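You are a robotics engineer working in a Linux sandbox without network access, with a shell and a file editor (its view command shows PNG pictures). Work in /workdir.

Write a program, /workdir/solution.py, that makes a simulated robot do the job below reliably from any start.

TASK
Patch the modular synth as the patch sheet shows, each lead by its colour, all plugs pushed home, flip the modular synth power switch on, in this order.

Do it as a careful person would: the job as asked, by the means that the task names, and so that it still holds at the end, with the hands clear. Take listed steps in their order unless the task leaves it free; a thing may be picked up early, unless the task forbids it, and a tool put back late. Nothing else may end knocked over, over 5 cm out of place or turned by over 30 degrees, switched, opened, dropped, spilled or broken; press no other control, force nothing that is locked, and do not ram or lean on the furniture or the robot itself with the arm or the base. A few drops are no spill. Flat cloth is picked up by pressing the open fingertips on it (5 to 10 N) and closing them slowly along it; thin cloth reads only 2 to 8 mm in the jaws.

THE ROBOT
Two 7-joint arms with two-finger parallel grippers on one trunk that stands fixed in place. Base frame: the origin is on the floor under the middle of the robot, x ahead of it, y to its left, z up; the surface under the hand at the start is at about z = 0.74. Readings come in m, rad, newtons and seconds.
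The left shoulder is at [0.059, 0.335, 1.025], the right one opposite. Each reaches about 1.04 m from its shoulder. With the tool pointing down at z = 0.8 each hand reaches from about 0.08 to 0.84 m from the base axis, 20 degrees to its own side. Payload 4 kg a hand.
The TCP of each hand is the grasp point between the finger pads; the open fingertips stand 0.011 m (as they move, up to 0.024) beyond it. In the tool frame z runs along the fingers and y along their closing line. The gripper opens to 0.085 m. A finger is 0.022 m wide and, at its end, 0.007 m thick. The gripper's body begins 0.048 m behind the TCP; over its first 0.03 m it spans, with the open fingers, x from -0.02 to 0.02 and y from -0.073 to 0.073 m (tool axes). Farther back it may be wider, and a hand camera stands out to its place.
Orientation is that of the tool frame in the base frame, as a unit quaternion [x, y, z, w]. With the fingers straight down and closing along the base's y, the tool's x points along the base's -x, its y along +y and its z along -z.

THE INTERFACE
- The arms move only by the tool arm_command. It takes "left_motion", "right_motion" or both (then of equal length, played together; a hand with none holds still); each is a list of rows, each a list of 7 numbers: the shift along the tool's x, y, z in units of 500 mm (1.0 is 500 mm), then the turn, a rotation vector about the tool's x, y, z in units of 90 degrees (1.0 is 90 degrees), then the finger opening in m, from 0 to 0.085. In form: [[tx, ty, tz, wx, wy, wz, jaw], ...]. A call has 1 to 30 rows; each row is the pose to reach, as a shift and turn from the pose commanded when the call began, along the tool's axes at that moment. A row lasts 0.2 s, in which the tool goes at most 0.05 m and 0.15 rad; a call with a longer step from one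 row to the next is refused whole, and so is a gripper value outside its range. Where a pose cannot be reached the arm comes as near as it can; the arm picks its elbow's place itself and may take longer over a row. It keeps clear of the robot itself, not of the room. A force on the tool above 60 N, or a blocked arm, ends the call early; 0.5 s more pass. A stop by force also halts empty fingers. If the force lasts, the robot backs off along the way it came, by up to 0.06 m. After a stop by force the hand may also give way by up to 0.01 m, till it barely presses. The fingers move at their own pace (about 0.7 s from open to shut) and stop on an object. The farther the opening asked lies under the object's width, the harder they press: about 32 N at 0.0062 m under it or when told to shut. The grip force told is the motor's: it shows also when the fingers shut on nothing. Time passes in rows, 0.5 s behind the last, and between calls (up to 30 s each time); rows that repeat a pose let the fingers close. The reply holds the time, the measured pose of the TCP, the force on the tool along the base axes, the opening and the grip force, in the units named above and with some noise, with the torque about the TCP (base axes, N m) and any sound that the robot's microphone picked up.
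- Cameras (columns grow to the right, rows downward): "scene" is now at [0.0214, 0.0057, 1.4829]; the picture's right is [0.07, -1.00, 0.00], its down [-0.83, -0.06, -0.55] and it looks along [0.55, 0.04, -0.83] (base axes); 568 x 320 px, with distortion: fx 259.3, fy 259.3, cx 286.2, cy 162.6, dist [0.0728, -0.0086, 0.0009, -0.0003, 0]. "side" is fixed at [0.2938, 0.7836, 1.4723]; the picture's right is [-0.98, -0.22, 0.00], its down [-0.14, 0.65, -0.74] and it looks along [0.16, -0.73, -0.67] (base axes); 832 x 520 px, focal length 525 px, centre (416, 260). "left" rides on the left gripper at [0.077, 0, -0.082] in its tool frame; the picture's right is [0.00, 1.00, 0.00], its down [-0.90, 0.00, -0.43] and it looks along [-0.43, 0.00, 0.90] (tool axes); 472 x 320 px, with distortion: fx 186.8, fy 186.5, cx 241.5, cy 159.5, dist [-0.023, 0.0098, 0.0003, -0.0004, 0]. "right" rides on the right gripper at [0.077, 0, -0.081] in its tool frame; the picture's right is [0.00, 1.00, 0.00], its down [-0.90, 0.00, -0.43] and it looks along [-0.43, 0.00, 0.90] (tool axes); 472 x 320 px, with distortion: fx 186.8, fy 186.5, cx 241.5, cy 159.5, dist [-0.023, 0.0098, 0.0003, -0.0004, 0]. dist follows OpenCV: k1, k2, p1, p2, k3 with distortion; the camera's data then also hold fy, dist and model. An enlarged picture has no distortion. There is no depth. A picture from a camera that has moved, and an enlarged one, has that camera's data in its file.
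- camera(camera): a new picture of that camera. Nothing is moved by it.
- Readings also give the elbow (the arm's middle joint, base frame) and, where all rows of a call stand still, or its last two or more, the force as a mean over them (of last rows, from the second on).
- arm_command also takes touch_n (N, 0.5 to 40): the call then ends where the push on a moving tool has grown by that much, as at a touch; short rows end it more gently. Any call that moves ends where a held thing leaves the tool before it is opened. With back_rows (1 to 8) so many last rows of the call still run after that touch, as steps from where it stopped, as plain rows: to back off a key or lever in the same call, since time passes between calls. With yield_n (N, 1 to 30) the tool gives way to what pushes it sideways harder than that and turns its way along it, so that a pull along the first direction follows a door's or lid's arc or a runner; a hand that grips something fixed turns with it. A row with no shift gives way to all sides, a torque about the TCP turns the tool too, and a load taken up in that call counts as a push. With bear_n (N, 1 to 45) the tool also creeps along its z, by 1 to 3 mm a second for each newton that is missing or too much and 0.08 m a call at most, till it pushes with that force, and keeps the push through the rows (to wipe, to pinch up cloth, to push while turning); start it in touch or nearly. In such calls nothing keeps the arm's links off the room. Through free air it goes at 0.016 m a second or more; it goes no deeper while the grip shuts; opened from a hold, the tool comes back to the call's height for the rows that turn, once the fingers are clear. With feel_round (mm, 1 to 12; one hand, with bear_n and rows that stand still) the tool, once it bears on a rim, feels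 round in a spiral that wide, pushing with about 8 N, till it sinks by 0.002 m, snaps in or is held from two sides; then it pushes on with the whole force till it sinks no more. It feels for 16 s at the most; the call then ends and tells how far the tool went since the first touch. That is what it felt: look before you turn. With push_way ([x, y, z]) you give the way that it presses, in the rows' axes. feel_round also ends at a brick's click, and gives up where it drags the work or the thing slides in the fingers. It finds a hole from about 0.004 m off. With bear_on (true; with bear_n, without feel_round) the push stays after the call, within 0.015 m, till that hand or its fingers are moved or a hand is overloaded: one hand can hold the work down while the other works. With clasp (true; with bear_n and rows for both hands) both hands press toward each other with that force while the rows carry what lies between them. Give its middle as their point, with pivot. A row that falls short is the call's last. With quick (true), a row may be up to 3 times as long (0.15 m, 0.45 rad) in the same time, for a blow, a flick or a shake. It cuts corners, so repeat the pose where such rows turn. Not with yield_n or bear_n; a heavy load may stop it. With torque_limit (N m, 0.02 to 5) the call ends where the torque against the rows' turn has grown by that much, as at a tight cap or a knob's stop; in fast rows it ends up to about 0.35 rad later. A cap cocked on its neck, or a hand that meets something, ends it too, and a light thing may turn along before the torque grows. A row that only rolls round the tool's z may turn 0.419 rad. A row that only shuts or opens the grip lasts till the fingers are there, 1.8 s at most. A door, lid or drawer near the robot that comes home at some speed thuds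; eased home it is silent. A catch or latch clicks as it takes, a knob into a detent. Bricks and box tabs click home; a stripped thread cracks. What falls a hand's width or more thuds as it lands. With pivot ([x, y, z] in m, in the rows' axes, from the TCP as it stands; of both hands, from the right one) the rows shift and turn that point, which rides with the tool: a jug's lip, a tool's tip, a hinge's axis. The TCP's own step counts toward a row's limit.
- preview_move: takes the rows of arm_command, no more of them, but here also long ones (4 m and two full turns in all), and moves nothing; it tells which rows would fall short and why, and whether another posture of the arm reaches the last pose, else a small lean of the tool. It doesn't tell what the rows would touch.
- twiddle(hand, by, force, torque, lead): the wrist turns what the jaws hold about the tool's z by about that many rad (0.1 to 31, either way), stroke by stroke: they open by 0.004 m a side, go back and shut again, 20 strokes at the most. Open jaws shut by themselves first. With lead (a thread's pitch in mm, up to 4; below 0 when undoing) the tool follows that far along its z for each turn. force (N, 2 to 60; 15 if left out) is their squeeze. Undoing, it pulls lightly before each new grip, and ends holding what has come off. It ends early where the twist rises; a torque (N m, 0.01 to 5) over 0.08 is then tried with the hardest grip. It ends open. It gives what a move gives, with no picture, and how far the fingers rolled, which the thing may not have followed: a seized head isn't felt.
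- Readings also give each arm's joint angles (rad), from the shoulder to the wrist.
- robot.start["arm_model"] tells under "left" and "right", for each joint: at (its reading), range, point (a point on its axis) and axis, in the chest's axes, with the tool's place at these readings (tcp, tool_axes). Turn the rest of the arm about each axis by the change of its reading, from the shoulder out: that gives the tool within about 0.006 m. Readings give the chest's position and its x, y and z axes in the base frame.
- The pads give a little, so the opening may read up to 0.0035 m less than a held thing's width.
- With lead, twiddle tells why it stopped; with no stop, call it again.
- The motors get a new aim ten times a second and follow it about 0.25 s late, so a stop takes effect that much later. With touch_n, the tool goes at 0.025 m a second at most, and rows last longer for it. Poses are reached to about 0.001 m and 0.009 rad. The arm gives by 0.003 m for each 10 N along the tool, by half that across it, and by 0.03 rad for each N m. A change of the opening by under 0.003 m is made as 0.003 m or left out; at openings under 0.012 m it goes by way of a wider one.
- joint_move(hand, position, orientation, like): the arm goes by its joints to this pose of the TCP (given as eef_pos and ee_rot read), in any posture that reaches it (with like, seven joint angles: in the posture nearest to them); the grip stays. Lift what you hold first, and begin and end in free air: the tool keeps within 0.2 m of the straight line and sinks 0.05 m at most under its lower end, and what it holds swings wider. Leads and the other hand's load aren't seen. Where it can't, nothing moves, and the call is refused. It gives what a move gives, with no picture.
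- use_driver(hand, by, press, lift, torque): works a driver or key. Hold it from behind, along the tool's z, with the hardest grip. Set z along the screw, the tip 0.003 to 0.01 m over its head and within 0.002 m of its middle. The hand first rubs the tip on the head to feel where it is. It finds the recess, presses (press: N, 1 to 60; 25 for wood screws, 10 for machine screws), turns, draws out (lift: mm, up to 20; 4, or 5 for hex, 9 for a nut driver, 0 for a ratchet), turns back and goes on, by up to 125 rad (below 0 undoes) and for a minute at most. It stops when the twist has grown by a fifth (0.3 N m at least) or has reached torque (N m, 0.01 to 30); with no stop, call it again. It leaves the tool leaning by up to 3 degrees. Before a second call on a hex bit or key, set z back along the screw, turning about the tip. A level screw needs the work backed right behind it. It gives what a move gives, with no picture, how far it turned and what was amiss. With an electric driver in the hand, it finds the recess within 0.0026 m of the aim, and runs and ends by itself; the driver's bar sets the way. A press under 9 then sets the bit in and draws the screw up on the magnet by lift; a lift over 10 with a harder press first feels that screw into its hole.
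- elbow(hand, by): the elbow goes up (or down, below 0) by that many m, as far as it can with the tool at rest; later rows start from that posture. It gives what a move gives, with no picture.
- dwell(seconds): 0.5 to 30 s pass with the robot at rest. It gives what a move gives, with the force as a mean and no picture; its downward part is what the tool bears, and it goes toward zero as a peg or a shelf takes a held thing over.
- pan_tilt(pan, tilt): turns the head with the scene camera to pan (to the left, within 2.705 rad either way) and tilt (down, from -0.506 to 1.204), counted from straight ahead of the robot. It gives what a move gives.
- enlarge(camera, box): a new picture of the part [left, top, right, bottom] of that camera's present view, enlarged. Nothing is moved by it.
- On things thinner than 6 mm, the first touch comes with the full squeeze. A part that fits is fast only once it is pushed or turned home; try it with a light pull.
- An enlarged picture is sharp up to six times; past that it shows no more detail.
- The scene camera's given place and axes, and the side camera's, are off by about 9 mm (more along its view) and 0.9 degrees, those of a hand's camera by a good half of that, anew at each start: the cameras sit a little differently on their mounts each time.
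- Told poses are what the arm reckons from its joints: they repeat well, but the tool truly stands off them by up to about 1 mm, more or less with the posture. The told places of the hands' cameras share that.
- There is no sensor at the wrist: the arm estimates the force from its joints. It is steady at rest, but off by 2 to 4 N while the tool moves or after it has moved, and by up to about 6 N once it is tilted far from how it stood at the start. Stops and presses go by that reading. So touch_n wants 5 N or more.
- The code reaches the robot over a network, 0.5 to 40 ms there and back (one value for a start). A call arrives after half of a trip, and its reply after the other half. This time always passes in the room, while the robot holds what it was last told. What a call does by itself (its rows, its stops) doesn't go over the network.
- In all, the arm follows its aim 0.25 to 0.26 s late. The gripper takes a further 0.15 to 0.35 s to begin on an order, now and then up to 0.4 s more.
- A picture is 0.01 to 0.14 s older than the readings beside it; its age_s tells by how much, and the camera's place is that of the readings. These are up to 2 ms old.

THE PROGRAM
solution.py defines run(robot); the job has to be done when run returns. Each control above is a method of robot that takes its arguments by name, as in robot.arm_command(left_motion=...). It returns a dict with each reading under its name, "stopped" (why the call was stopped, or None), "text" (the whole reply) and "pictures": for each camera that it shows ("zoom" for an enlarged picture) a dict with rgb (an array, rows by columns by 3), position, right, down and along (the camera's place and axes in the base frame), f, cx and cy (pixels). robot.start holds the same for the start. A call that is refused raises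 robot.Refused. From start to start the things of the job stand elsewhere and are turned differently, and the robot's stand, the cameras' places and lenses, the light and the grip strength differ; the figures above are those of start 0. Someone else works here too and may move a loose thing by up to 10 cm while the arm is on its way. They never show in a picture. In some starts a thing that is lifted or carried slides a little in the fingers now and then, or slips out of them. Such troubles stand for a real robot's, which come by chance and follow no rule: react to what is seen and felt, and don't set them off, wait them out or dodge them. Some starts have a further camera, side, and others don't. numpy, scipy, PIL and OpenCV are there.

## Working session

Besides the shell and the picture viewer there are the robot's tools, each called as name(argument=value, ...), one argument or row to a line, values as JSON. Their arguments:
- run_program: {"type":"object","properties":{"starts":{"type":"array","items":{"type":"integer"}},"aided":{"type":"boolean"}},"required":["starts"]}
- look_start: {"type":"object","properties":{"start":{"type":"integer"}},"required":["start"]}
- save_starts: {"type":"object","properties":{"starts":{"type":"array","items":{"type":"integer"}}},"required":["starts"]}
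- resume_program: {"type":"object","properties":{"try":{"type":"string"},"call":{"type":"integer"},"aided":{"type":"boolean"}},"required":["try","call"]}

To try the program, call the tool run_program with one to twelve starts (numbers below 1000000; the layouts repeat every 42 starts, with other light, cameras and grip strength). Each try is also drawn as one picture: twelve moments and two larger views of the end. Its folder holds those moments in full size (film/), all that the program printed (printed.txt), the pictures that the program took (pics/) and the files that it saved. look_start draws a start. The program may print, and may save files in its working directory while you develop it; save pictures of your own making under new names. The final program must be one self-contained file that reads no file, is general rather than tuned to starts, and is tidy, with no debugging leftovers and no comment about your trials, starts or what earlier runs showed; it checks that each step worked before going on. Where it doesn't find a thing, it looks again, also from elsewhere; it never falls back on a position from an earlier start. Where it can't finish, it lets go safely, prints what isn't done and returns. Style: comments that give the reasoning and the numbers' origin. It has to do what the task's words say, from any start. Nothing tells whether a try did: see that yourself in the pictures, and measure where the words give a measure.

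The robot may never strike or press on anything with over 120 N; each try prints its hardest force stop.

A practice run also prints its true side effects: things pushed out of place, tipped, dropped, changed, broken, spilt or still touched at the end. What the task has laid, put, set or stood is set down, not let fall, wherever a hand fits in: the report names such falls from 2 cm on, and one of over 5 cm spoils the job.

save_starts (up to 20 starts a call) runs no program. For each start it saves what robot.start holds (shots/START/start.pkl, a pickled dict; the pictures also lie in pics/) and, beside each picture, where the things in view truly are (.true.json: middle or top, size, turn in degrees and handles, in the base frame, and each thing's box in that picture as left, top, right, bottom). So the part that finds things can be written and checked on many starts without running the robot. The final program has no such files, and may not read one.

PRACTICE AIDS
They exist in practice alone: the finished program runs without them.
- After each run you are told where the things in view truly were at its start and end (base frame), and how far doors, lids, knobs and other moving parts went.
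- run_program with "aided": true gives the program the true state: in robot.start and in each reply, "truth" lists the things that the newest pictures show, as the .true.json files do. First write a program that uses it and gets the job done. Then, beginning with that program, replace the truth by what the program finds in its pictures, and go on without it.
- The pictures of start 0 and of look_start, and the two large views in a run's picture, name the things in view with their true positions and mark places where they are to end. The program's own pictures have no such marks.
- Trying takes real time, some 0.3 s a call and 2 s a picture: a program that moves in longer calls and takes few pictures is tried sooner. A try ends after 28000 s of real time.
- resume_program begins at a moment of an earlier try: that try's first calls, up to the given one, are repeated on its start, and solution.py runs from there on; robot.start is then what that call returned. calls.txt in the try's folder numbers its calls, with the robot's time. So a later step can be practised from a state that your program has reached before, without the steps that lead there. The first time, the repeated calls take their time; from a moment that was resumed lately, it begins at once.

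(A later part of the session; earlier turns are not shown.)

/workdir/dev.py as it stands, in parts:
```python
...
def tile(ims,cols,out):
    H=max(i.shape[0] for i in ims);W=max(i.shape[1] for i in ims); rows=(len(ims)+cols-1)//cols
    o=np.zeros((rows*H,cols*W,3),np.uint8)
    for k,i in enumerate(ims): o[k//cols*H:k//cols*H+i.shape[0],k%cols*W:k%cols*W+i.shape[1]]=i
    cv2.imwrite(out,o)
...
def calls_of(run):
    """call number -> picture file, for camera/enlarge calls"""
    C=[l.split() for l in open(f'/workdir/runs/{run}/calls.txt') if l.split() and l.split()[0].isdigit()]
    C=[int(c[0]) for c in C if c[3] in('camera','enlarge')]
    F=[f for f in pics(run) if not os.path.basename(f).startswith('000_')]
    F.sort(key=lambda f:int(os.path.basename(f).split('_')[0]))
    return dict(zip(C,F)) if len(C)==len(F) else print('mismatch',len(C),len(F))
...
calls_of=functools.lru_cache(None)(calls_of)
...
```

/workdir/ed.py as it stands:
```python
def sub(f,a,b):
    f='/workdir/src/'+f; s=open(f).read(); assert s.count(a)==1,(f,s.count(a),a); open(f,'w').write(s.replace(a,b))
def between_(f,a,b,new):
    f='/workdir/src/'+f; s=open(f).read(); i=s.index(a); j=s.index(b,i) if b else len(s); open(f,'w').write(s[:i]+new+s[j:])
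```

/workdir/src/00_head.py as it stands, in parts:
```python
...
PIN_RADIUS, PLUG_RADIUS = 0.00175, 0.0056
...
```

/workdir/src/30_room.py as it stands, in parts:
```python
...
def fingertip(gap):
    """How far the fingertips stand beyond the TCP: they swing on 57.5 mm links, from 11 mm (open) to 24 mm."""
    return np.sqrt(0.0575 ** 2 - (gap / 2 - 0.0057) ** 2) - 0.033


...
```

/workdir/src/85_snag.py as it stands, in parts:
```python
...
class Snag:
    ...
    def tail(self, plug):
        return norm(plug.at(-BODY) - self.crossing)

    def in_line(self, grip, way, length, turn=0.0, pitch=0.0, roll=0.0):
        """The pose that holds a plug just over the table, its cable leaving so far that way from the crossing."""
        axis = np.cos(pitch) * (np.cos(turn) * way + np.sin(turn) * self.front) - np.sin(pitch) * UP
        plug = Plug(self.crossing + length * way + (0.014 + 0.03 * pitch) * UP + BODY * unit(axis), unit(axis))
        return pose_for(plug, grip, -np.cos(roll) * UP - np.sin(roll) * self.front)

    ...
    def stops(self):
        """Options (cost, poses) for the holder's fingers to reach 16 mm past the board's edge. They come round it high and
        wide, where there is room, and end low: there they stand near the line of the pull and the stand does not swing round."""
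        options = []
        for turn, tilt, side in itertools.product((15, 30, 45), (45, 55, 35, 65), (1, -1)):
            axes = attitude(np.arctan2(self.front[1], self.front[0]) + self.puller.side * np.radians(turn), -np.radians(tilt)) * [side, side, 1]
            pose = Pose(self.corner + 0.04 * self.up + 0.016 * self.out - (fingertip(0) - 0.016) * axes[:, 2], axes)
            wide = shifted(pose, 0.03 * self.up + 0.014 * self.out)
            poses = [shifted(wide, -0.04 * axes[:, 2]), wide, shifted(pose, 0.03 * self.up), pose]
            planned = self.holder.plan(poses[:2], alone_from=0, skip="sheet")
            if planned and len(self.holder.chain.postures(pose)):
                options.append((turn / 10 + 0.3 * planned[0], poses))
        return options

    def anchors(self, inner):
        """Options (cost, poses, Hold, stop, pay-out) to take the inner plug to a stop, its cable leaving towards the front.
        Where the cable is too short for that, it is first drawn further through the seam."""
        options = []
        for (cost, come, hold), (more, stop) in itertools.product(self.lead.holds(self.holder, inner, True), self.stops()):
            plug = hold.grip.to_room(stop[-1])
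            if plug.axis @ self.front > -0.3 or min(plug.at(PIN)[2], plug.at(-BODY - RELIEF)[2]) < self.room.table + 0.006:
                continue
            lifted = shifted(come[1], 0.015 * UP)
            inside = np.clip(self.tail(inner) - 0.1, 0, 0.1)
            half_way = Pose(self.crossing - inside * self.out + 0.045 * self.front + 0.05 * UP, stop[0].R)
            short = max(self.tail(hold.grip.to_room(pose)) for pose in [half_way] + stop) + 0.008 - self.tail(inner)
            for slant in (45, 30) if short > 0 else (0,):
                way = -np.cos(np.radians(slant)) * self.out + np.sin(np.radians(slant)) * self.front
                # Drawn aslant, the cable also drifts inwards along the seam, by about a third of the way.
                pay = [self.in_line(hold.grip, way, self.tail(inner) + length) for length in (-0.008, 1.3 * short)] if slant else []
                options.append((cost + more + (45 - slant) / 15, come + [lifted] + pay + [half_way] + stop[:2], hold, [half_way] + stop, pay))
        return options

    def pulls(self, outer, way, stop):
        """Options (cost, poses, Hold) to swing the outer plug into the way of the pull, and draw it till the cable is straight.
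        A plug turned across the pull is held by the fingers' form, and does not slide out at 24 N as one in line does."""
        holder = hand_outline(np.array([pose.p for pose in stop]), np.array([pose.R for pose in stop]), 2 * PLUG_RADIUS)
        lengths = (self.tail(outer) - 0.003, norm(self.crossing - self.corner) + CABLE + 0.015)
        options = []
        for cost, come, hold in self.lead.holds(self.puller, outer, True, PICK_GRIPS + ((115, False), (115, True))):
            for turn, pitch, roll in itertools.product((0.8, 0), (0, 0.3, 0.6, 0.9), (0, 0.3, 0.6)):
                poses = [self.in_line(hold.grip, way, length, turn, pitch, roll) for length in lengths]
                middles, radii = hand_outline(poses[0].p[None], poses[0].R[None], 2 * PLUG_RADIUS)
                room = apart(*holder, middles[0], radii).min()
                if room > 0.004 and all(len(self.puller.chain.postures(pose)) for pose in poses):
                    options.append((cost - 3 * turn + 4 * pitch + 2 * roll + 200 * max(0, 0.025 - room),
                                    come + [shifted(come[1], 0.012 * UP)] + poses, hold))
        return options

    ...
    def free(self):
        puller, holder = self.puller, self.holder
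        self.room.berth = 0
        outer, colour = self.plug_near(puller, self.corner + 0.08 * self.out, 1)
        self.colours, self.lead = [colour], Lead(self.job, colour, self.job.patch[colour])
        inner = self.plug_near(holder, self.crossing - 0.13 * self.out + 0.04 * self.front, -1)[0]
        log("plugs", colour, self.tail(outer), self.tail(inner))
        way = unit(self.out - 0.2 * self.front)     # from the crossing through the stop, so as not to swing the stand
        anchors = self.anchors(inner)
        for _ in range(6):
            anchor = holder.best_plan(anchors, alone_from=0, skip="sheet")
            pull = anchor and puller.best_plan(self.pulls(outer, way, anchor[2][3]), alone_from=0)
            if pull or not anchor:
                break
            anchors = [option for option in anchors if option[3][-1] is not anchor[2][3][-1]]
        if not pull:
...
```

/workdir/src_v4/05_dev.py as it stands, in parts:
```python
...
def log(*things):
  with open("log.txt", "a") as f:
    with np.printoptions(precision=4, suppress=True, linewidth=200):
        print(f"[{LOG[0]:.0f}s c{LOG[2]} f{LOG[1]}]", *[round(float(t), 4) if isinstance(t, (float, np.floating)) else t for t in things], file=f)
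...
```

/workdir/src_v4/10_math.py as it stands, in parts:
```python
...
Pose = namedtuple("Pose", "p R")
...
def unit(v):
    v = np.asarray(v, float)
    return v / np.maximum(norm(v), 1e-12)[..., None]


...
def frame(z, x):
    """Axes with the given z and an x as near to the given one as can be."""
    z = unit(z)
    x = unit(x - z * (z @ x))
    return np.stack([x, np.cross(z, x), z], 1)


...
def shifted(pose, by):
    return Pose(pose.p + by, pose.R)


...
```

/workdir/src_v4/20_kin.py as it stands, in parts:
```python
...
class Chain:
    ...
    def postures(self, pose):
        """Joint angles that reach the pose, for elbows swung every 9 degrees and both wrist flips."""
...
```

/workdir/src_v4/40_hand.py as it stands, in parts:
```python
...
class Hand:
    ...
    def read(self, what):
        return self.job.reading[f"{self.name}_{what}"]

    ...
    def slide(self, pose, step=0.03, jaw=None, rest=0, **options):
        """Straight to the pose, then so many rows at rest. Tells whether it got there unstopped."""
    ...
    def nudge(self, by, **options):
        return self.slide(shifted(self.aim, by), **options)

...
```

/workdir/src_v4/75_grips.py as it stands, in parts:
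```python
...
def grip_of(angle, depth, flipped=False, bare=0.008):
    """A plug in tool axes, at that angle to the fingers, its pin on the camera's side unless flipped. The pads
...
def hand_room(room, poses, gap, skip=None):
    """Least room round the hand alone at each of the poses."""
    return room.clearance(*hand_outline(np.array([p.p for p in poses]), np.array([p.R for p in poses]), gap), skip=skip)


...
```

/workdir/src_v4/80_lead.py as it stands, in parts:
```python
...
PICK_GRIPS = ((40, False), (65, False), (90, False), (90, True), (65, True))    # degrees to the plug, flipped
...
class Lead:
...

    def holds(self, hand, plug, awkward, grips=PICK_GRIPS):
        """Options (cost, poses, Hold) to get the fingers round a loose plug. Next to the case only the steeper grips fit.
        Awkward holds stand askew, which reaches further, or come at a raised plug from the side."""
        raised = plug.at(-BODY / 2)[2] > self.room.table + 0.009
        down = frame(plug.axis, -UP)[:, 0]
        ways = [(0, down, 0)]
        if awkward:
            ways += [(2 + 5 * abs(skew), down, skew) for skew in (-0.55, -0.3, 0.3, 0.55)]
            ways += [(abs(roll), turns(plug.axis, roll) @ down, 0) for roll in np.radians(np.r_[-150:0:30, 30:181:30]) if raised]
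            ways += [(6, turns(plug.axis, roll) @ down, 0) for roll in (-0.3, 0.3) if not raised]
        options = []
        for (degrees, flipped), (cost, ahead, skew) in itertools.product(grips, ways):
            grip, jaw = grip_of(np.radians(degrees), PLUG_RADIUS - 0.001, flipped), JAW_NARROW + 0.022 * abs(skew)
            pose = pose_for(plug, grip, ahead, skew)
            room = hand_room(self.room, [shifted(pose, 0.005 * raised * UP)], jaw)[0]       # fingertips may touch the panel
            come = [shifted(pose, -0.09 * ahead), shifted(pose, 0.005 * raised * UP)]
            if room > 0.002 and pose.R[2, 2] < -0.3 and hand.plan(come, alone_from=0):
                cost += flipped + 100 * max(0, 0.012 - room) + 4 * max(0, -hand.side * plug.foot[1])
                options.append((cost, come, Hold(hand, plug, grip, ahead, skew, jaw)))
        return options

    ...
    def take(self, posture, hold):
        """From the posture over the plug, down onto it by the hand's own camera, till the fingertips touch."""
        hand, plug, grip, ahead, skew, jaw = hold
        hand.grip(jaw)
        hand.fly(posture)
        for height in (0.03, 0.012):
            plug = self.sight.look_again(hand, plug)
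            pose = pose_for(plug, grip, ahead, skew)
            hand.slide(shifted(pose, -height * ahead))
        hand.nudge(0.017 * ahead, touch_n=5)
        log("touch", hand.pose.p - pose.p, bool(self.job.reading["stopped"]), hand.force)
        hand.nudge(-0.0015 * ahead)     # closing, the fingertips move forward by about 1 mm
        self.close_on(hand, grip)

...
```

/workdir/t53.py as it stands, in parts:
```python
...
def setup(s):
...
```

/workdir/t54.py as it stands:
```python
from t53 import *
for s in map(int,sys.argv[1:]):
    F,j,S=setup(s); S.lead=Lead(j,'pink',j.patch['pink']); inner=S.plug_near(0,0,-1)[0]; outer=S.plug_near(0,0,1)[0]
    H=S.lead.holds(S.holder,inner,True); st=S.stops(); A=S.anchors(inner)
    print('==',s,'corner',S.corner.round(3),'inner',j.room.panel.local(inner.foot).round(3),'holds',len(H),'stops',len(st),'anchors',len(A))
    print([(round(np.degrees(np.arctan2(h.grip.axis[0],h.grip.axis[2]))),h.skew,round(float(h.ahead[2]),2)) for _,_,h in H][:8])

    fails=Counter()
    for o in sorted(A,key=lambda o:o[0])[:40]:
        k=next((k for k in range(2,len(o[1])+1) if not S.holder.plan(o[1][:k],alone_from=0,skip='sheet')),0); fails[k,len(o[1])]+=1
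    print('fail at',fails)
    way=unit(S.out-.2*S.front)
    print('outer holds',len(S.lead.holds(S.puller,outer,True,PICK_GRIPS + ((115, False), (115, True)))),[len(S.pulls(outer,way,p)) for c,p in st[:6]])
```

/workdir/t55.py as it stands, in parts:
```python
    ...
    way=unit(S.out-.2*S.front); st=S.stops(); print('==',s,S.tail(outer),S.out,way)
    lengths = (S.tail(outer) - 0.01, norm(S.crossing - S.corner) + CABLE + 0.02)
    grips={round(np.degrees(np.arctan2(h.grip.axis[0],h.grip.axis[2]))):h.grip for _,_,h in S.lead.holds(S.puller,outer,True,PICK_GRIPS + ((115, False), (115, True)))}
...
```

```bash
cd /workdir && sed -i 's/S.tail(outer) - 0.01, norm(S.crossing - S.corner) + CABLE + 0.02/S.tail(outer) - 0.003, norm(S.crossing - S.corner) + CABLE + 0.015/; s/ps\[2\].R/ps[3].R/' t55.py && export OMP_NUM_THREADS=1; python t54.py 3 23 | grep -v "^\[("; python t55.py 3 38 | cut -c1-140
```

```text
== 3 corner [0.818 0.213 0.742] inner [ 0.021  0.193 -0.056] holds 12 stops 8 anchors 36
fail at Counter({(0, 6): 28, (4, 6): 8})
outer holds 2 [0, 0, 0, 0, 0, 0]
== 23 corner [0.733 0.181 0.741] inner [ 0.049  0.214 -0.056] holds 2 stops 21 anchors 38
fail at Counter({(5, 8): 19, (4, 8): 19})
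outer holds 27 [320, 322, 330, 288, 294, 357]
== 3 0.07718994601329265 [ 0.1387  0.9903 -0.    ] [ 0.3302  0.9439 -0.    ]
[90, -90]
(True, [-0.004, 0.015, 0.007, 0.022], [0.72, 0.55, -0.42], 90, 0.8, 0.9, 0.3, array([0.012]))
(True, [-0.004, 0.015, 0.007, 0.022], [0.72, 0.55, -0.42], -90, 0.8, 0.9, 0.3, array([0.026]))
(True, [-0.006, 0.015, 0.007, 0.013], [0.65, 0.49, -0.57], -90, 0.8, 0.9, 0.6, array([0.024]))
(True, [-0.006, 0.015, 0.005, 0.014], [0.65, 0.49, -0.57], 90, 0.8, 0.9, 0.6, array([0.006]))
(True, [-0.007, 0.002, -0.005, 0.0], [0.65, 0.49, -0.57], 90, 0.8, 0.6, 0.6, array([0.026]))
(True, [-0.007, -0.001, -0.013, 0.006], [0.65, 0.49, -0.57], -90, 0.8, 0.6, 0.6, array([0.026]))
(False, [0.002, 0.011, 0.004, 0.032], [0.72, 0.55, -0.42], 90, 0, 0.6, 0.6, array([0.027]))
(False, [0.002, 0.011, 0.004, 0.029], [0.72, 0.55, -0.42], -90, 0, 0.6, 0.6, array([0.027]))
(False, [0.002, 0.009, -0.004, 0.018], [0.65, 0.49, -0.57], 90, 0, 0.3, 0.3, array([0.032]))
== 38 0.08719665481333995 [-0.075   0.9972 -0.    ] [ 0.122   0.9925 -0.    ]
[90, -90, 115, -115]
(True, [0.005, 0.021, 0.011, 0.021], [0.59, 0.69, -0.42], -115, 0.8, 0.3, 0.6, array([0.028]))
(True, [0.005, 0.017, 0.007, 0.019], [0.59, 0.69, -0.42], 115, 0.8, 0.3, 0.6, array([0.025]))
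(True, [0.004, 0.024, 0.015, 0.03], [0.59, 0.69, -0.42], 115, 0.8, 0.3, 0, array([0.032]))
(True, [0.004, 0.024, 0.015, 0.03], [0.59, 0.69, -0.42], -115, 0.8, 0.3, 0, array([0.032]))
(True, [0.004, 0.022, 0.015, 0.029], [0.53, 0.62, -0.57], -115, 0.8, 0.3, 0.3, array([0.03]))
(True, [0.004, 0.022, 0.014, 0.029], [0.53, 0.62, -0.57], 115, 0.8, 0.3, 0.3, array([0.03]))
(False, [0.007, 0.022, 0.015, 0.029], [0.59, 0.69, -0.42], 115, 0.8, 0.6, -0.3, array([-0.013]))
(False, [0.007, 0.022, 0.015, 0.029], [0.59, 0.69, -0.42], -115, 0.8, 0.6, -0.3, array([0.02]))
(False, [0.007, 0.016, 0.008, 0.029], [0.86, 0.3, -0.42], 115, 0, 0.6, 0.6, array([-0.018]))
```

```bash
cd /workdir && python - <<'E'
from ed import *
sub('85_snag.py','pay = [self.in_line(hold.grip, way, self.tail(inner) + length) for','pay = [self.in_line(hold.grip, way, self.tail(inner) + length, roll=0.3) for')
sub('85_snag.py','room > 0.004 and','room > -0.002 and')
sub('85_snag.py','unit(self.out - 0.2 * self.front)','unit(self.out - 0.15 * self.front)')
sub('85_snag.py','turn / 10 + 0.3','turn / 6 + 0.3')
sub('85_snag.py','''self.lead.holds(self.puller, outer, True, PICK_GRIPS + ((115, False), (115, True)))''','''self.lead.holds(self.puller, outer, True, PICK_GRIPS + ((115, False), (115, True)), bare=0.002)''')
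sub('80_lead.py','def holds(self, hand, plug, awkward, grips=PICK_GRIPS):','def holds(self, hand, plug, awkward, grips=PICK_GRIPS, bare=0.008):')
sub('80_lead.py','grip_of(np.radians(degrees), PLUG_RADIUS - 0.001, flipped)','grip_of(np.radians(degrees), PLUG_RADIUS - 0.001, flipped, bare)')
E
export OMP_NUM_THREADS=1; python t53.py 3 8 19 23 38; python t54.py 23 | grep -v "^\[("
```

```text
== 3
anchor 15.292 (array([0.019, 0.   , 0.02 ]), array([1., 0., 0.])) [ 0.  0. -1.] 0 0.022 [ 0.654  0.493 -0.574] (array([0.856, 0.239, 0.786]), array([0.46, 0.35, 0.82])) 0
draw 15.79 (array([0.013, 0.   , 0.02 ]), array([1., 0., 0.])) [ 0.277 -0.102 -0.955] 0 0.022 [ 0.671 -0.48  -0.565] [-0.328  0.491 -0.807]
True 4.476473331451416
== 8
anchor 9.046 (array([0.019, 0.   , 0.02 ]), array([1., 0., 0.])) [ 0.  0. -1.] 0 0.022 [ 0.511  0.261 -0.819] (array([0.76 , 0.133, 0.779]), array([0.73, 0.37, 0.57])) 0
draw 1.869 (array([0.011, 0.   , 0.03 ]), array([0.91, 0.  , 0.42])) [-0. -0. -1.] 0 0.022 [-0.091  0.067 -0.994] [-0.765  0.56  -0.318]
True 4.590189695358276
== 19
anchor 5.117 (array([0.019, 0.   , 0.02 ]), array([1., 0., 0.])) [ 0.  0. -1.] 0 0.022 [ 0.647  0.286 -0.707] (array([0.696, 0.02 , 0.781]), array([0.65, 0.29, 0.71])) 2
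draw -0.083 (array([0.013, 0.   , 0.02 ]), array([1., 0., 0.])) [-0. -0. -1.] 0 0.022 [-0.  0. -1.] [-0.773  0.635  0.   ]
pinch 0.011 [0. 0. 0.] [-0.157 -0.854 -0.497]
True 6.388296604156494
== 23
anchor 13.136 (array([0.019, 0.   , 0.02 ]), array([1., 0., 0.])) [ 0.291 -0.05  -0.955] 0 0.022 [ 0.664  0.244 -0.707] (array([0.772, 0.206, 0.781]), array([0.66, 0.24, 0.71])) 2
draw 3.249 (array([0.013, 0.   , 0.02 ]), array([1., 0., 0.])) [-0. -0. -1.] 0 0.022 [ 0.232 -0.217 -0.948] [-0.693  0.648 -0.318]
TROUBLE the stand cannot be held
False 4.767837285995483
== 38
anchor 12.757 (array([0.019, 0.   , 0.02 ]), array([1., 0., 0.])) [ 0.  0. -1.] 0 0.022 [ 0.677  0.462 -0.574] (array([0.741, 0.344, 0.788]), array([0.47, 0.32, 0.82])) 0
draw 5.943 (array([0.011, 0.   , 0.019]), array([ 0.91,  0.  , -0.42])) [-0. -0. -1.] 0 0.022 [ 0.496 -0.478 -0.725] [-0.682  0.659 -0.318]
True 4.275301456451416
== 23 corner [0.733 0.181 0.741] inner [ 0.049  0.214 -0.056] holds 2 stops 21 anchors 38
fail at Counter({(5, 8): 19, (6, 8): 15, (0, 8): 4})
outer holds 27 [312, 318, 328, 283, 297, 349]
```

```bash
cd /workdir && cat > t56.py <<'E'
from t53 import *
for s in map(int,sys.argv[1:]):
    F,j,S=setup(s); h=S.puller; print(s)
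    for deg,side in itertools.product((5,20,35,50,65,80),(1,-1)):
        tilt=np.radians(deg); ahead = -np.cos(tilt) * S.out - np.sin(tilt) * S.up
        axes = frame(ahead, side * np.cross(S.room.sheet[1][2], ahead))
        pose = Pose(S.corner + 0.045 * S.up - 0.02 * S.out - fingertip(0) * ahead, axes)
        P=[shifted(pose,-k*ahead) for k in (.1,.05,0)]
        print(deg,side,round(axes[2,0],2),[len(h.chain.postures(p)) for p in P],hand_room(j.room,P,.022,'sheet').round(3))
E
export OMP_NUM_THREADS=1; python t56.py 19 23
```

```text
19
5 1 0.86 [44, 50, 56] [-0.001 -0.005 -0.009]
5 -1 -0.86 [44, 50, 56] [-0.035 -0.039 -0.042]
20 1 0.81 [50, 56, 61] [ 0.05   0.035 -0.01 ]
20 -1 -0.81 [50, 56, 61] [ 0.019  0.004 -0.011]
35 1 0.71 [52, 58, 62] [ 0.07   0.029 -0.012]
35 -1 -0.71 [52, 58, 62] [ 0.07   0.029 -0.012]
50 1 0.56 [0, 0, 58] [ 0.051  0.019 -0.014]
50 -1 -0.56 [0, 0, 58] [ 0.051  0.019 -0.014]
65 1 0.37 [0, 0, 0] [-0.01  -0.01  -0.014]
65 -1 -0.37 [0, 0, 0] [ 0.025  0.003 -0.014]
80 1 0.15 [0, 0, 0] [-0.01  -0.037 -0.04 ]
80 -1 -0.15 [0, 0, 0] [-0.011 -0.014 -0.023]
23
5 1 0.86 [0, 0, 0] [-0.001 -0.005 -0.009]
5 -1 -0.86 [0, 0, 0] [-0.035 -0.039 -0.042]
20 1 0.81 [0, 0, 0] [ 0.05   0.035 -0.01 ]
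20 -1 -0.81 [0, 0, 0] [ 0.019  0.004 -0.011]
35 1 0.71 [0, 0, 0] [ 0.07   0.029 -0.012]
35 -1 -0.71 [0, 0, 0] [ 0.07   0.029 -0.012]
50 1 0.56 [0, 0, 0] [ 0.051  0.019 -0.014]
50 -1 -0.56 [0, 0, 0] [ 0.051  0.019 -0.014]
65 1 0.37 [0, 0, 0] [-0.01  -0.011 -0.014]
65 -1 -0.37 [0, 0, 0] [ 0.025  0.003 -0.014]
80 1 0.15 [0, 0, 0] [-0.01  -0.037 -0.04 ]
80 -1 -0.15 [0, 0, 0] [-0.012 -0.014 -0.023]
```

```bash
cd /workdir && grep -h "touch" runs/038_*/log.txt | awk '{print $7,$8}' | tr -d ']' | sort -n | awk '{printf "%s%s ",$1,substr($2,1,1)}'; echo; python - <<'E'
from ed import *
sub('80_lead.py','''        hand.nudge(0.017 * ahead, touch_n=5)
''','''        for touch in (5, 8):        # the force reading of a moving arm may feign the lighter touch
            hand.slide(shifted(pose, 0.005 * ahead), touch_n=touch)
            if (pose.p - hand.pose.p) @ ahead < 0.001:
                break
''')
E
cat n0.py; ./build.sh n0.py
```

```text
-0.0036F -0.0034T -0.0032T -0.0032T -0.0031T -0.0029T -0.0028T -0.0025T -0.0024T -0.0024T -0.0024T -0.0023T -0.0022T -0.0021T -0.0021T -0.002 -0.002 -0.0019T -0.0019T -0.001 -0.0008T -0.0006- -0.0006- -0.00060 -0.0006T -0.0006T -0.0005- -0.0003- -0.0003- -0.0002- -0.0002- -0.- -0.- 0.- 0.- 0.0001- 0.0001- 0.0002- 0.0002- 0.0003- 0.0003- 0.0003- 0.0003T 0.0003T 0.0004- 0.0004- 0.0004T 0.0004T 0.0005- 0.0005T 0.0005T 0.0006- 0.0006- 0.0007- 0.0009- 0.0009T 
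N_LEADS = 0
```

run_program(
  starts=[3,8,19,38],
)

```text
start 3: the program ran to its end; ended at 217 s after 146 calls; force stops 0; side effects: none; picture: runs/040_start3/film.png
truly, at the start (base frame, m): yellow patch lead middle [0.353, 0.203, 0.743]; yellow plug middle [0.353, 0.377, 0.746], turned -5.0 degrees; yellow plug middle [0.352, 0.029, 0.746], turned -5.0 degrees; blue patch lead middle [0.384, -0.346, 0.743]; blue plug middle [0.357, -0.174, 0.746], turned 5.0 degrees; blue plug middle [0.411, -0.518, 0.746], turned 5.0 degrees; green patch lead middle [0.398, 0.181, 0.743]; green plug middle [0.414, 0.354, 0.746], turned -10.0 degrees; green plug middle [0.381, 0.008, 0.746], turned -9.0 degrees; red patch lead middle [0.375, -0.2, 0.743]; red plug middle [0.331, -0.032, 0.746], turned 10.0 degrees; red plug middle [0.419, -0.369, 0.746], turned 11.0 degrees; purple patch lead middle [0.678, 0.194, 0.743]; purple plug middle [0.736, 0.358, 0.746], turned -23.0 degrees; purple plug middle [0.621, 0.03, 0.746], turned -24.0 degrees; orange patch lead middle [0.609, -0.261, 0.743]
truly, at the end (base frame, m): yellow patch lead middle [0.353, 0.203, 0.743]; yellow plug middle [0.353, 0.377, 0.746], turned -5.0 degrees; yellow plug middle [0.352, 0.029, 0.746], turned -5.0 degrees; blue patch lead middle [0.384, -0.346, 0.743]; blue plug middle [0.357, -0.174, 0.746], turned 5.0 degrees; blue plug middle [0.411, -0.518, 0.746], turned 5.0 degrees; green patch lead middle [0.398, 0.181, 0.743]; green plug middle [0.414, 0.354, 0.746], turned -10.0 degrees; green plug middle [0.381, 0.008, 0.746], turned -9.0 degrees; red patch lead middle [0.375, -0.2, 0.743]; red plug middle [0.331, -0.032, 0.746], turned 10.0 degrees; red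 plug middle [0.419, -0.369, 0.746], turned 11.0 degrees; purple patch lead middle [0.678, 0.194, 0.743]; purple plug middle [0.736, 0.358, 0.746], turned -23.0 degrees; purple plug middle [0.621, 0.03, 0.746], turned -24.0 degrees; orange patch lead middle [0.609, -0.261, 0.743]
Not done: the power is not seen to be on; leads still to be patched: none. Last trouble: a plug of the lead under the stand is not to be seen.

start 8: the program ran to its end; ended at 216 s after 144 calls; force stops 0; side effects: none; picture: runs/040_start8/film.png
truly, at the start (base frame, m): yellow patch lead middle [0.335, 0.236, 0.743]; yellow plug middle [0.344, 0.409, 0.746], turned -8.0 degrees; yellow plug middle [0.326, 0.062, 0.746], turned -8.0 degrees; blue patch lead middle [0.331, -0.187, 0.743]; blue plug middle [0.329, -0.013, 0.746], turned -4.0 degrees; blue plug middle [0.333, -0.361, 0.746], turned -3.0 degrees; green patch lead middle [0.377, 0.213, 0.743]; green plug middle [0.391, 0.386, 0.746], turned -9.0 degrees; green plug middle [0.363, 0.039, 0.746], turned -8.0 degrees; red patch lead middle [0.389, -0.222, 0.743]; red plug middle [0.381, -0.048, 0.746], turned -1.0 degrees; red plug middle [0.398, -0.396, 0.746], turned -1.0 degrees; purple patch lead middle [0.631, 0.24, 0.743]; purple plug middle [0.625, 0.414, 0.746], turned -1.0 degrees; purple plug middle [0.639, 0.066, 0.746], turned -2.0 degrees; orange patch lead middle [0.687, -0.224, 0.743]
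truly, at the end (base frame, m): yellow patch lead middle [0.335, 0.236, 0.743]; yellow plug middle [0.344, 0.409, 0.746], turned -8.0 degrees; yellow plug middle [0.326, 0.062, 0.746], turned -8.0 degrees; blue patch lead middle [0.331, -0.187, 0.743]; blue plug middle [0.329, -0.013, 0.746], turned -4.0 degrees; blue plug middle [0.333, -0.361, 0.746], turned -3.0 degrees; green patch lead middle [0.377, 0.213, 0.743]; green plug middle [0.391, 0.386, 0.746], turned -9.0 degrees; green plug middle [0.363, 0.039, 0.746], turned -8.0 degrees; red patch lead middle [0.389, -0.222, 0.743]; red plug middle [0.381, -0.048, 0.746], turned -1.0 degrees; red plug middle [0.398, -0.396, 0.746], turned -1.0 degrees; purple patch lead middle [0.623, 0.24, 0.743]; purple plug middle [0.625, 0.413, 0.746], turned -5.0 degrees; purple plug middle [0.639, 0.067, 0.746], turned 4.0 degrees; orange patch lead middle [0.687, -0.224, 0.743]
Not done: the power is not seen to be on; leads still to be patched: none. Last trouble: the lead under the stand cannot be reached.

start 19: the program ran to its end; ended at 419 s after 264 calls; force stops 0; side effects: none; picture: runs/040_start19/film.png
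truly, at the start (base frame, m): yellow patch lead middle [0.243, 0.12, 0.743]; yellow plug middle [0.25, 0.294, 0.746], turned -7.0 degrees; yellow plug middle [0.236, -0.053, 0.746], turned -7.0 degrees; blue patch lead middle [0.239, -0.316, 0.743]; blue plug middle [0.251, -0.142, 0.746], turned -8.0 degrees; blue plug middle [0.227, -0.489, 0.746], turned -8.0 degrees; green patch lead middle [0.276, 0.145, 0.743]; green plug middle [0.286, 0.319, 0.746], turned -8.0 degrees; green plug middle [0.264, -0.028, 0.746], turned -7.0 degrees; red patch lead middle [0.282, -0.307, 0.743]; red plug middle [0.282, -0.133, 0.746], turned -4.0 degrees; red plug middle [0.282, -0.481, 0.746], turned -3.0 degrees; purple patch lead middle [0.492, 0.126, 0.743]; purple plug middle [0.464, 0.297, 0.746], turned 6.0 degrees; purple plug middle [0.522, -0.046, 0.746], turned 5.0 degrees; orange patch lead middle [0.602, -0.277, 0.743]
truly, at the end (base frame, m): yellow patch lead middle [0.243, 0.12, 0.743]; yellow plug middle [0.25, 0.294, 0.746], turned -7.0 degrees; yellow plug middle [0.236, -0.053, 0.746], turned -7.0 degrees; blue patch lead middle [0.239, -0.316, 0.743]; blue plug middle [0.251, -0.142, 0.746], turned -8.0 degrees; blue plug middle [0.227, -0.489, 0.746], turned -8.0 degrees; green patch lead middle [0.276, 0.145, 0.743]; green plug middle [0.286, 0.319, 0.746], turned -8.0 degrees; green plug middle [0.264, -0.028, 0.746], turned -7.0 degrees; red patch lead middle [0.282, -0.307, 0.743]; red plug middle [0.282, -0.133, 0.746], turned -4.0 degrees; red plug middle [0.282, -0.481, 0.746], turned -3.0 degrees; purple patch lead middle [0.492, 0.126, 0.743]; purple plug middle [0.464, 0.297, 0.746], turned 6.0 degrees; purple plug middle [0.522, -0.046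, 0.746], turned 5.0 degrees; orange patch lead middle [0.602, -0.277, 0.743]
Not done: the power is not seen to be on; leads still to be patched: none. Last trouble: a plug of the lead under the stand is not to be seen.

start 38: the program ran to its end; ended at 245 s after 164 calls; force stops 0; side effects: none; picture: runs/040_start38/film.png
truly, at the start (base frame, m): yellow patch lead middle [0.332, 0.301, 0.743]; yellow plug middle [0.368, 0.472, 0.746], turned -17.0 degrees; yellow plug middle [0.295, 0.131, 0.746], turned -17.0 degrees; blue patch lead middle [0.29, -0.216, 0.743]; blue plug middle [0.3, -0.042, 0.746], turned -8.0 degrees; blue plug middle [0.278, -0.39, 0.746], turned -8.0 degrees; green patch lead middle [0.292, 0.231, 0.743]; green plug middle [0.306, 0.404, 0.746], turned -9.0 degrees; green plug middle [0.278, 0.057, 0.746], turned -8.0 degrees; red patch lead middle [0.323, -0.102, 0.743]; red plug middle [0.329, 0.072, 0.746], turned -6.0 degrees; red plug middle [0.316, -0.276, 0.746], turned -6.0 degrees; purple patch lead middle [0.693, 0.206, 0.744]; purple plug middle [0.722, 0.376, 0.746], turned -14.0 degrees; purple plug middle [0.663, 0.034, 0.746], turned 170.0 degrees; orange patch lead middle [0.592, -0.126, 0.743]
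truly, at the end (base frame, m): yellow patch lead middle [0.332, 0.301, 0.743]; yellow plug middle [0.368, 0.472, 0.746], turned -17.0 degrees; yellow plug middle [0.295, 0.131, 0.746], turned -17.0 degrees; blue patch lead middle [0.29, -0.216, 0.743]; blue plug middle [0.3, -0.042, 0.746], turned -8.0 degrees; blue plug middle [0.278, -0.39, 0.746], turned -8.0 degrees; green patch lead middle [0.292, 0.231, 0.743]; green plug middle [0.306, 0.404, 0.746], turned -9.0 degrees; green plug middle [0.278, 0.057, 0.746], turned -8.0 degrees; red patch lead middle [0.323, -0.102, 0.743]; red plug middle [0.329, 0.072, 0.746], turned -6.0 degrees; red plug middle [0.316, -0.276, 0.746], turned -6.0 degrees; purple patch lead middle [0.635, 0.194, 0.748]; purple plug middle [0.629, 0.358, 0.747], turned -19.0 degrees; purple plug middle [0.698, 0.063, 0.747], turned -125.0 degrees; orange patch lead middle [0.592, -0.126, 0.743]
Not done: the power is not seen to be on; leads still to be patched: none. Last trouble: the lead under the stand cannot be reached.
```

```bash
cd /workdir; cat > sg.py <<'E'
import sys,re
# sg.py RUN : condensed snag log
out=''
for l in open(f'runs/{sys.argv[1]}/log.txt').read().split('\n'):
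    w=l.split()
    if len(w)<4: continue
    k=w[3]; rest=l.split(']',1)[1].strip()
    if k=='pull': out+=f' {w[4]}'+('!' if 'True' in l else '')
    elif k=='span': out+=f' s{float(w[4])*1e3:.0f}:'
    elif k in('crossing','plugs','TROUBLE','sheet','gap','pinch','STOPPED','anchor','draw') or k=='=====': out+=f'\n{w[1]} '+re.sub(r'\s+',' ',re.sub(r'Plug\(.*?\)\)','',rest))[:110]
print(sys.argv[1]+out)
E
for s in 3 8 19 38; do python sg.py 040_start$s | head -24; done
```

```text
040_start3
c42 sheet [-0.0035 0.005 0.0039] -0.0025
c43 crossing ['pink'] 0.0361
c45 plugs pink 0.0782 0.227
c45 anchor 20.494 [ 0.2769 -0.1032 -0.9553] 0 0.022 [ 0.6537 0.4936 -0.5736] 0
c45 draw 15.3895 [ 0.2768 -0.1034 -0.9553] 0 0.022 [ 0.6715 -0.4793 -0.5651] [-0.3284 0.4912 -0.8068]
c56 gap 0.0099 29.7
c69 gap 0.0117 30.3 s32: 1.6 s48: 1.5
c85 STOPPED stopped in row 5 (right hand): the held thing left the tool; the commanded pose is now the measured on s66: -1.2
c89 TROUBLE the plug slipped from the right hand
c106 sheet [ 27.2525 -21.7931 -0.0715] 3.1333
c107 crossing ['pink'] 0.002
c111 TROUBLE a plug of the lead under the stand is not to be seen
c122 sheet [-0.0045 -0.0486 -0.0074] 0.0182
c123 crossing ['pink'] 0.002
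c127 TROUBLE a plug of the lead under the stand is not to be seen
c138 sheet [-0.0018 -0.0039 0.0006] -0.0003
c139 crossing ['pink'] 0.002
040_start8
c42 sheet [ 0.0103 -0.0191 -0.0007] 0.0081
c43 crossing ['red', 'pink'] 0.0181
c46 plugs pink 0.192 0.1116
c46 anchor 7.8248 [ 0. 0. -1.] 0 0.022 [ 0.5097 0.2631 -0.8192] 0
c46 draw 3.0096 [-0. -0.0002 -1. ] -0.3 0.0286 [ 0.3419 -0.2484 -0.9063] [-0.8091 0.5877 -0. ]
c56 gap 0.0111 28.8
c68 gap 0.0111 28.8 s170: -0.1 s181: 0.1 s194: 0.6 s206: 0.8 s217: 1.6 s229: 0.5 s241: 1.8 s253: 1.6 s265: 2.1 s275: 3.2 s283: 4.3 s290: 5.9!
c117 sheet [ 3.6565 25.2297 0.009 ] 16.1562
c118 crossing ['pink'] 0.0036
c120 plugs pink 0.1172 0.1233
c120 TROUBLE the lead under the stand cannot be reached
c127 sheet [-0.2741 -0.0111 -0.0094] -0.0031
c128 crossing ['pink'] 0.0036
c130 plugs pink 0.1171 0.1232
c130 TROUBLE the lead under the stand cannot be reached
c137 sheet [-0.0057 0.0014 0.0051] 0.0014
c138 crossing ['pink'] 0.0036
040_start19
c36 TROUBLE the cameras could not be calibrated
c66 TROUBLE the cameras could not be calibrated
c102 sheet [ 0.0089 0.0016 -0.0022] 0.0063
c103 crossing ['red', 'pink'] 0.04
c106 plugs pink 0.2422 0.0631
c106 anchor 4.5002 [-0.0003 -0.0007 -1. ] 0 0.022 [ 0.6479 0.2833 -0.7071] 2
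c106 draw 0.2457 [ 0.0003 0.0005 -1. ] 0 0.022 [-0.1951 0.4268 -0.8831] [-0.7697 0.6384 0. ]
c116 gap 0.0112 32.1
c124 pinch 0.0032 [0.6 1.9 2.2] [-0.1545 -0.8519 -0.5003] 5.1 11.4 17.2 19.8 24.3 26.0 28.2
c134 TROUBLE the cable does not come through under the stand
c150 sheet [ -3.7922 -11.5965 0.0214] 1.5916
c151 crossing ['red', 'pink'] 0.0301
c154 plugs pink 0.2164 0.0871
c154 anchor 4.402 [ 0. 0.0001 -1. ] 0 0.022 [ 0.5189 0.2443 -0.8192] 2
c154 draw 0.8464 [-0. -0. -1.] 0 0.022 [-0. 0. -1.] [-0.7871 0.6168 0. ]
c163 gap 0.0115 31.7
c170 pinch 0.0032 [ 0.5 -1.4 -1.5] [-0.1322 -0.8562 -0.4995] 5.1 9.3 15.1 19.8 23.3 24.3!
c191 gap 0.0112 31.9 s176: -0.2 s188: 0.7 s200: -0.9 s213: 0.3 s224: 1.3 s236: 0.9 s248: -0.4 s260: 0.6 s271: 3.2 s281: 2.4 s288: 7.3!
c240 sheet [-12.9434 37.4431 -0.1266] 8.3921
c241 crossing ['pink'] 0.0122
c245 TROUBLE a plug of the lead under the stand is not to be seen
c257 sheet [-0.0078 -0.0032 0.0052] -0.0025
c258 crossing ['pink'] 0.0122
040_start38
c42 sheet [ 0.0039 -0.0053 -0.0009] 0.0
c43 crossing ['purple', 'pink'] 0.049
c46 plugs purple 0.0887 0.215
c46 anchor 13.0739 [ 0. 0.0003 -1. ] 0 0.022 [ 0.6771 0.4611 -0.5736] 0
c46 draw 5.837 [ 0. 0.0001 -1. ] 0 0.022 [ 0.4951 -0.4788 -0.725 ] [-0.6816 0.6591 -0.3178]
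c57 gap 0.0115 40.5
c69 gap 0.0118 40.1 s26: 2.5 s37: 4.6 s54: 2.9 s68: 1.1 s79: 3.6 s91: 3.5 s105: 1.2 s118: -0.6 s130: 0.8 s146: 0.9 s160: -0.7 s171: 1.3 s180: 5.1 s187: 5.7 s194: 8.4 s202: 9.1 s224: 4.1 s244: -1.3 s253: 2.0 s262: 5.0 s269: 6.6 s275: 8.6 s283: 10.7 s294: 12.6!
c135 sheet [16.7 45.6901 0.1151] 37.8789
c136 crossing ['purple', 'pink'] 0.0092
c139 plugs pink 0.136 0.1676
c139 TROUBLE the lead under the stand cannot be reached
c146 sheet [-0.0057 -0.0051 0.0025] -0.0027
c147 crossing ['purple', 'pink'] 0.0092
c150 plugs pink 0.1361 0.1675
c150 TROUBLE the lead under the stand cannot be reached
c157 sheet [-0.0037 0.0039 0.0004] 0.0005
c158 crossing ['purple', 'pink'] 0.0092
```

```bash
cd /workdir && cat > sp.py <<'E'
from dev import *
# sp.py RUNNO starts : the three zooms round each main pull (before, after, set down)
ims=[]
for s in sys.argv[2:]:
    run=f'{sys.argv[1]}_start{s}'; C=calls_of(run); L=open(f'runs/{run}/log.txt').read().split('\n')
    c=int([l for l in L if '] span' in l][0].split()[1][1:])
    Z=[max(k for k in C if k<c)]+[k for k in sorted(C) if k>c][:2]
    for k in Z: ims.append(cv2.resize(cv2.imread(C[k]),(560,315),interpolation=cv2.INTER_AREA))
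tile(ims,3,'v/a.png')
E
python sp.py 040 3 8 19 38; grep -e "pull" runs/040_start38/log.txt | cut -c1-80 | head -26; sed -n 1,14p runs/040_start19/log.txt | cut -c1-200
```

```text
[140s c83 f0] pull 2.5 0.0118 [-9.4  2.7 16.4] False
[142s c84 f0] pull 4.6 0.0118 [-6.   3.9  8.6] False
[144s c85 f0] pull 2.9 0.0118 [-2.8  4.3  4.9] False
[145s c86 f0] pull 1.1 0.0118 [-3.3  3.1  4.1] False
[147s c87 f0] pull 3.6 0.0118 [-3.6  1.7  5.1] False
[149s c88 f0] pull 3.5 0.0118 [-2.9  2.3  4.7] False
[151s c89 f0] pull 1.2 0.0118 [-3.5  3.9  4.5] False
[152s c90 f0] pull -0.6 0.0118 [-3.2  3.5  2.9] False
[154s c91 f0] pull 0.8 0.0118 [-1.6  1.7  2.9] False
[156s c92 f0] pull 0.9 0.0118 [-2.2  1.9  3.5] False
[157s c93 f0] pull -0.7 0.0118 [-2.5  2.9  2.2] False
[159s c94 f0] pull 1.3 0.0118 [-1.5  2.6  2.6] False
[161s c95 f0] pull 5.1 0.0118 [0.2 3.9 3.2] False
[162s c96 f0] pull 5.7 0.0118 [0.5 6.2 3.4] False
[164s c97 f0] pull 8.4 0.0118 [-1.8  8.5  1.4] False
[166s c98 f0] pull 9.1 0.0118 [-1.6  9.5  1. ] False
[168s c99 f0] pull 4.1 0.0118 [0.5 5.9 2.4] False
[169s c100 f0] pull -1.3 0.0118 [-1.2  1.8  0.1] False
[171s c101 f0] pull 2.0 0.0118 [-0.6  2.5  0.8] False
[173s c102 f0] pull 5.0 0.0118 [-0.8  5.   0.7] False
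[175s c103 f0] pull 6.6 0.0118 [0.  6.4 2.3] False
[176s c104 f0] pull 8.6 0.0118 [ 0.1 10.3  0.5] False
[178s c105 f0] pull 10.7 0.0126 [-0.6 10.8  3.5] False
[180s c106 f0] pull 12.6 0.0126 [-0.4 11.6  3.3] True
[73s c36 f0] calibrated [ 0.3993 -0.0395  0.8051] 0.0025 0.5714 1.0 {'left': array([  7.4855,   6.3042, -10.1544,  17.9681, -12.047 ,  14.4451]), 'right': array([  2.0674,  -2.6347, -13.1168,  -6.4437
[73s c36 f0] TROUBLE the cameras could not be calibrated
[124s c66 f0] calibrated [ 0.4052 -0.0465  0.8185] 0.0031 0.5651 1.0 {'left': array([  9.3577,  20.8125, -13.5901,  14.2678, -16.9136,  16.7164]), 'right': array([ -6.2788,   4.0796, -24.8294,  -6.888
[124s c66 f0] TROUBLE the cameras could not be calibrated
[173s c96 f0] calibrated [ 0.3982 -0.038   0.801 ] 0.016 0.8453 1.0 {'left': array([ 4.7083,  1.116 , -8.328 , 14.0242, -4.5046,  9.6494]), 'right': array([ 1.8328, -4.9361, -9.4394, -7.1154,  5.6366,
[177s c102 f0] sheet [ 0.0089  0.0016 -0.0022] 0.0063
[177s c103 f0] snag {'yellow': 0.0, 'green': 0.0, 'blue': 0.0, 'red': 0.66, 'purple': 0.0, 'orange': 0.0, 'pink': 1.0}
[177s c103 f0] crossing ['red', 'pink'] 0.04
[177s c106 f0] plugs pink 0.2422 0.0631
[177s c106 f0] anchor 4.5002 Plug(foot=array([0.019 , 0.    , 0.0199]), axis=array([1., 0., 0.])) [-0.0003 -0.0007 -1.    ] 0 0.022 [ 0.6479  0.2833 -0.7071] Plug(foot=array([0.6962, 0.0173, 0.7822]),
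[177s c106 f0] draw 0.2457 Plug(foot=array([0.0108, 0.    , 0.0296]), axis=array([0.9063, 0.    , 0.4226])) [ 0.0003  0.0005 -1.    ] 0 0.022 [-0.1951  0.4268 -0.8831] [-0.7697  0.6384  0.    ]
[191s c110 f0] lying [(0.8851780749258985, array([-0.0012,  0.0023, -0.    ]), array([-0.3721, -0.9282,  0.0002]), [38])]
[192s c112 f0] lying [(0.8644440700893757, array([-0.0003, -0.0007,  0.    ]), array([-0.3768, -0.9263,  0.0002]), [38])]
[194s c114 f0] touch [-0.0003 -0.0006 -0.001 ] True [-1.9  0.6  0.9]
```

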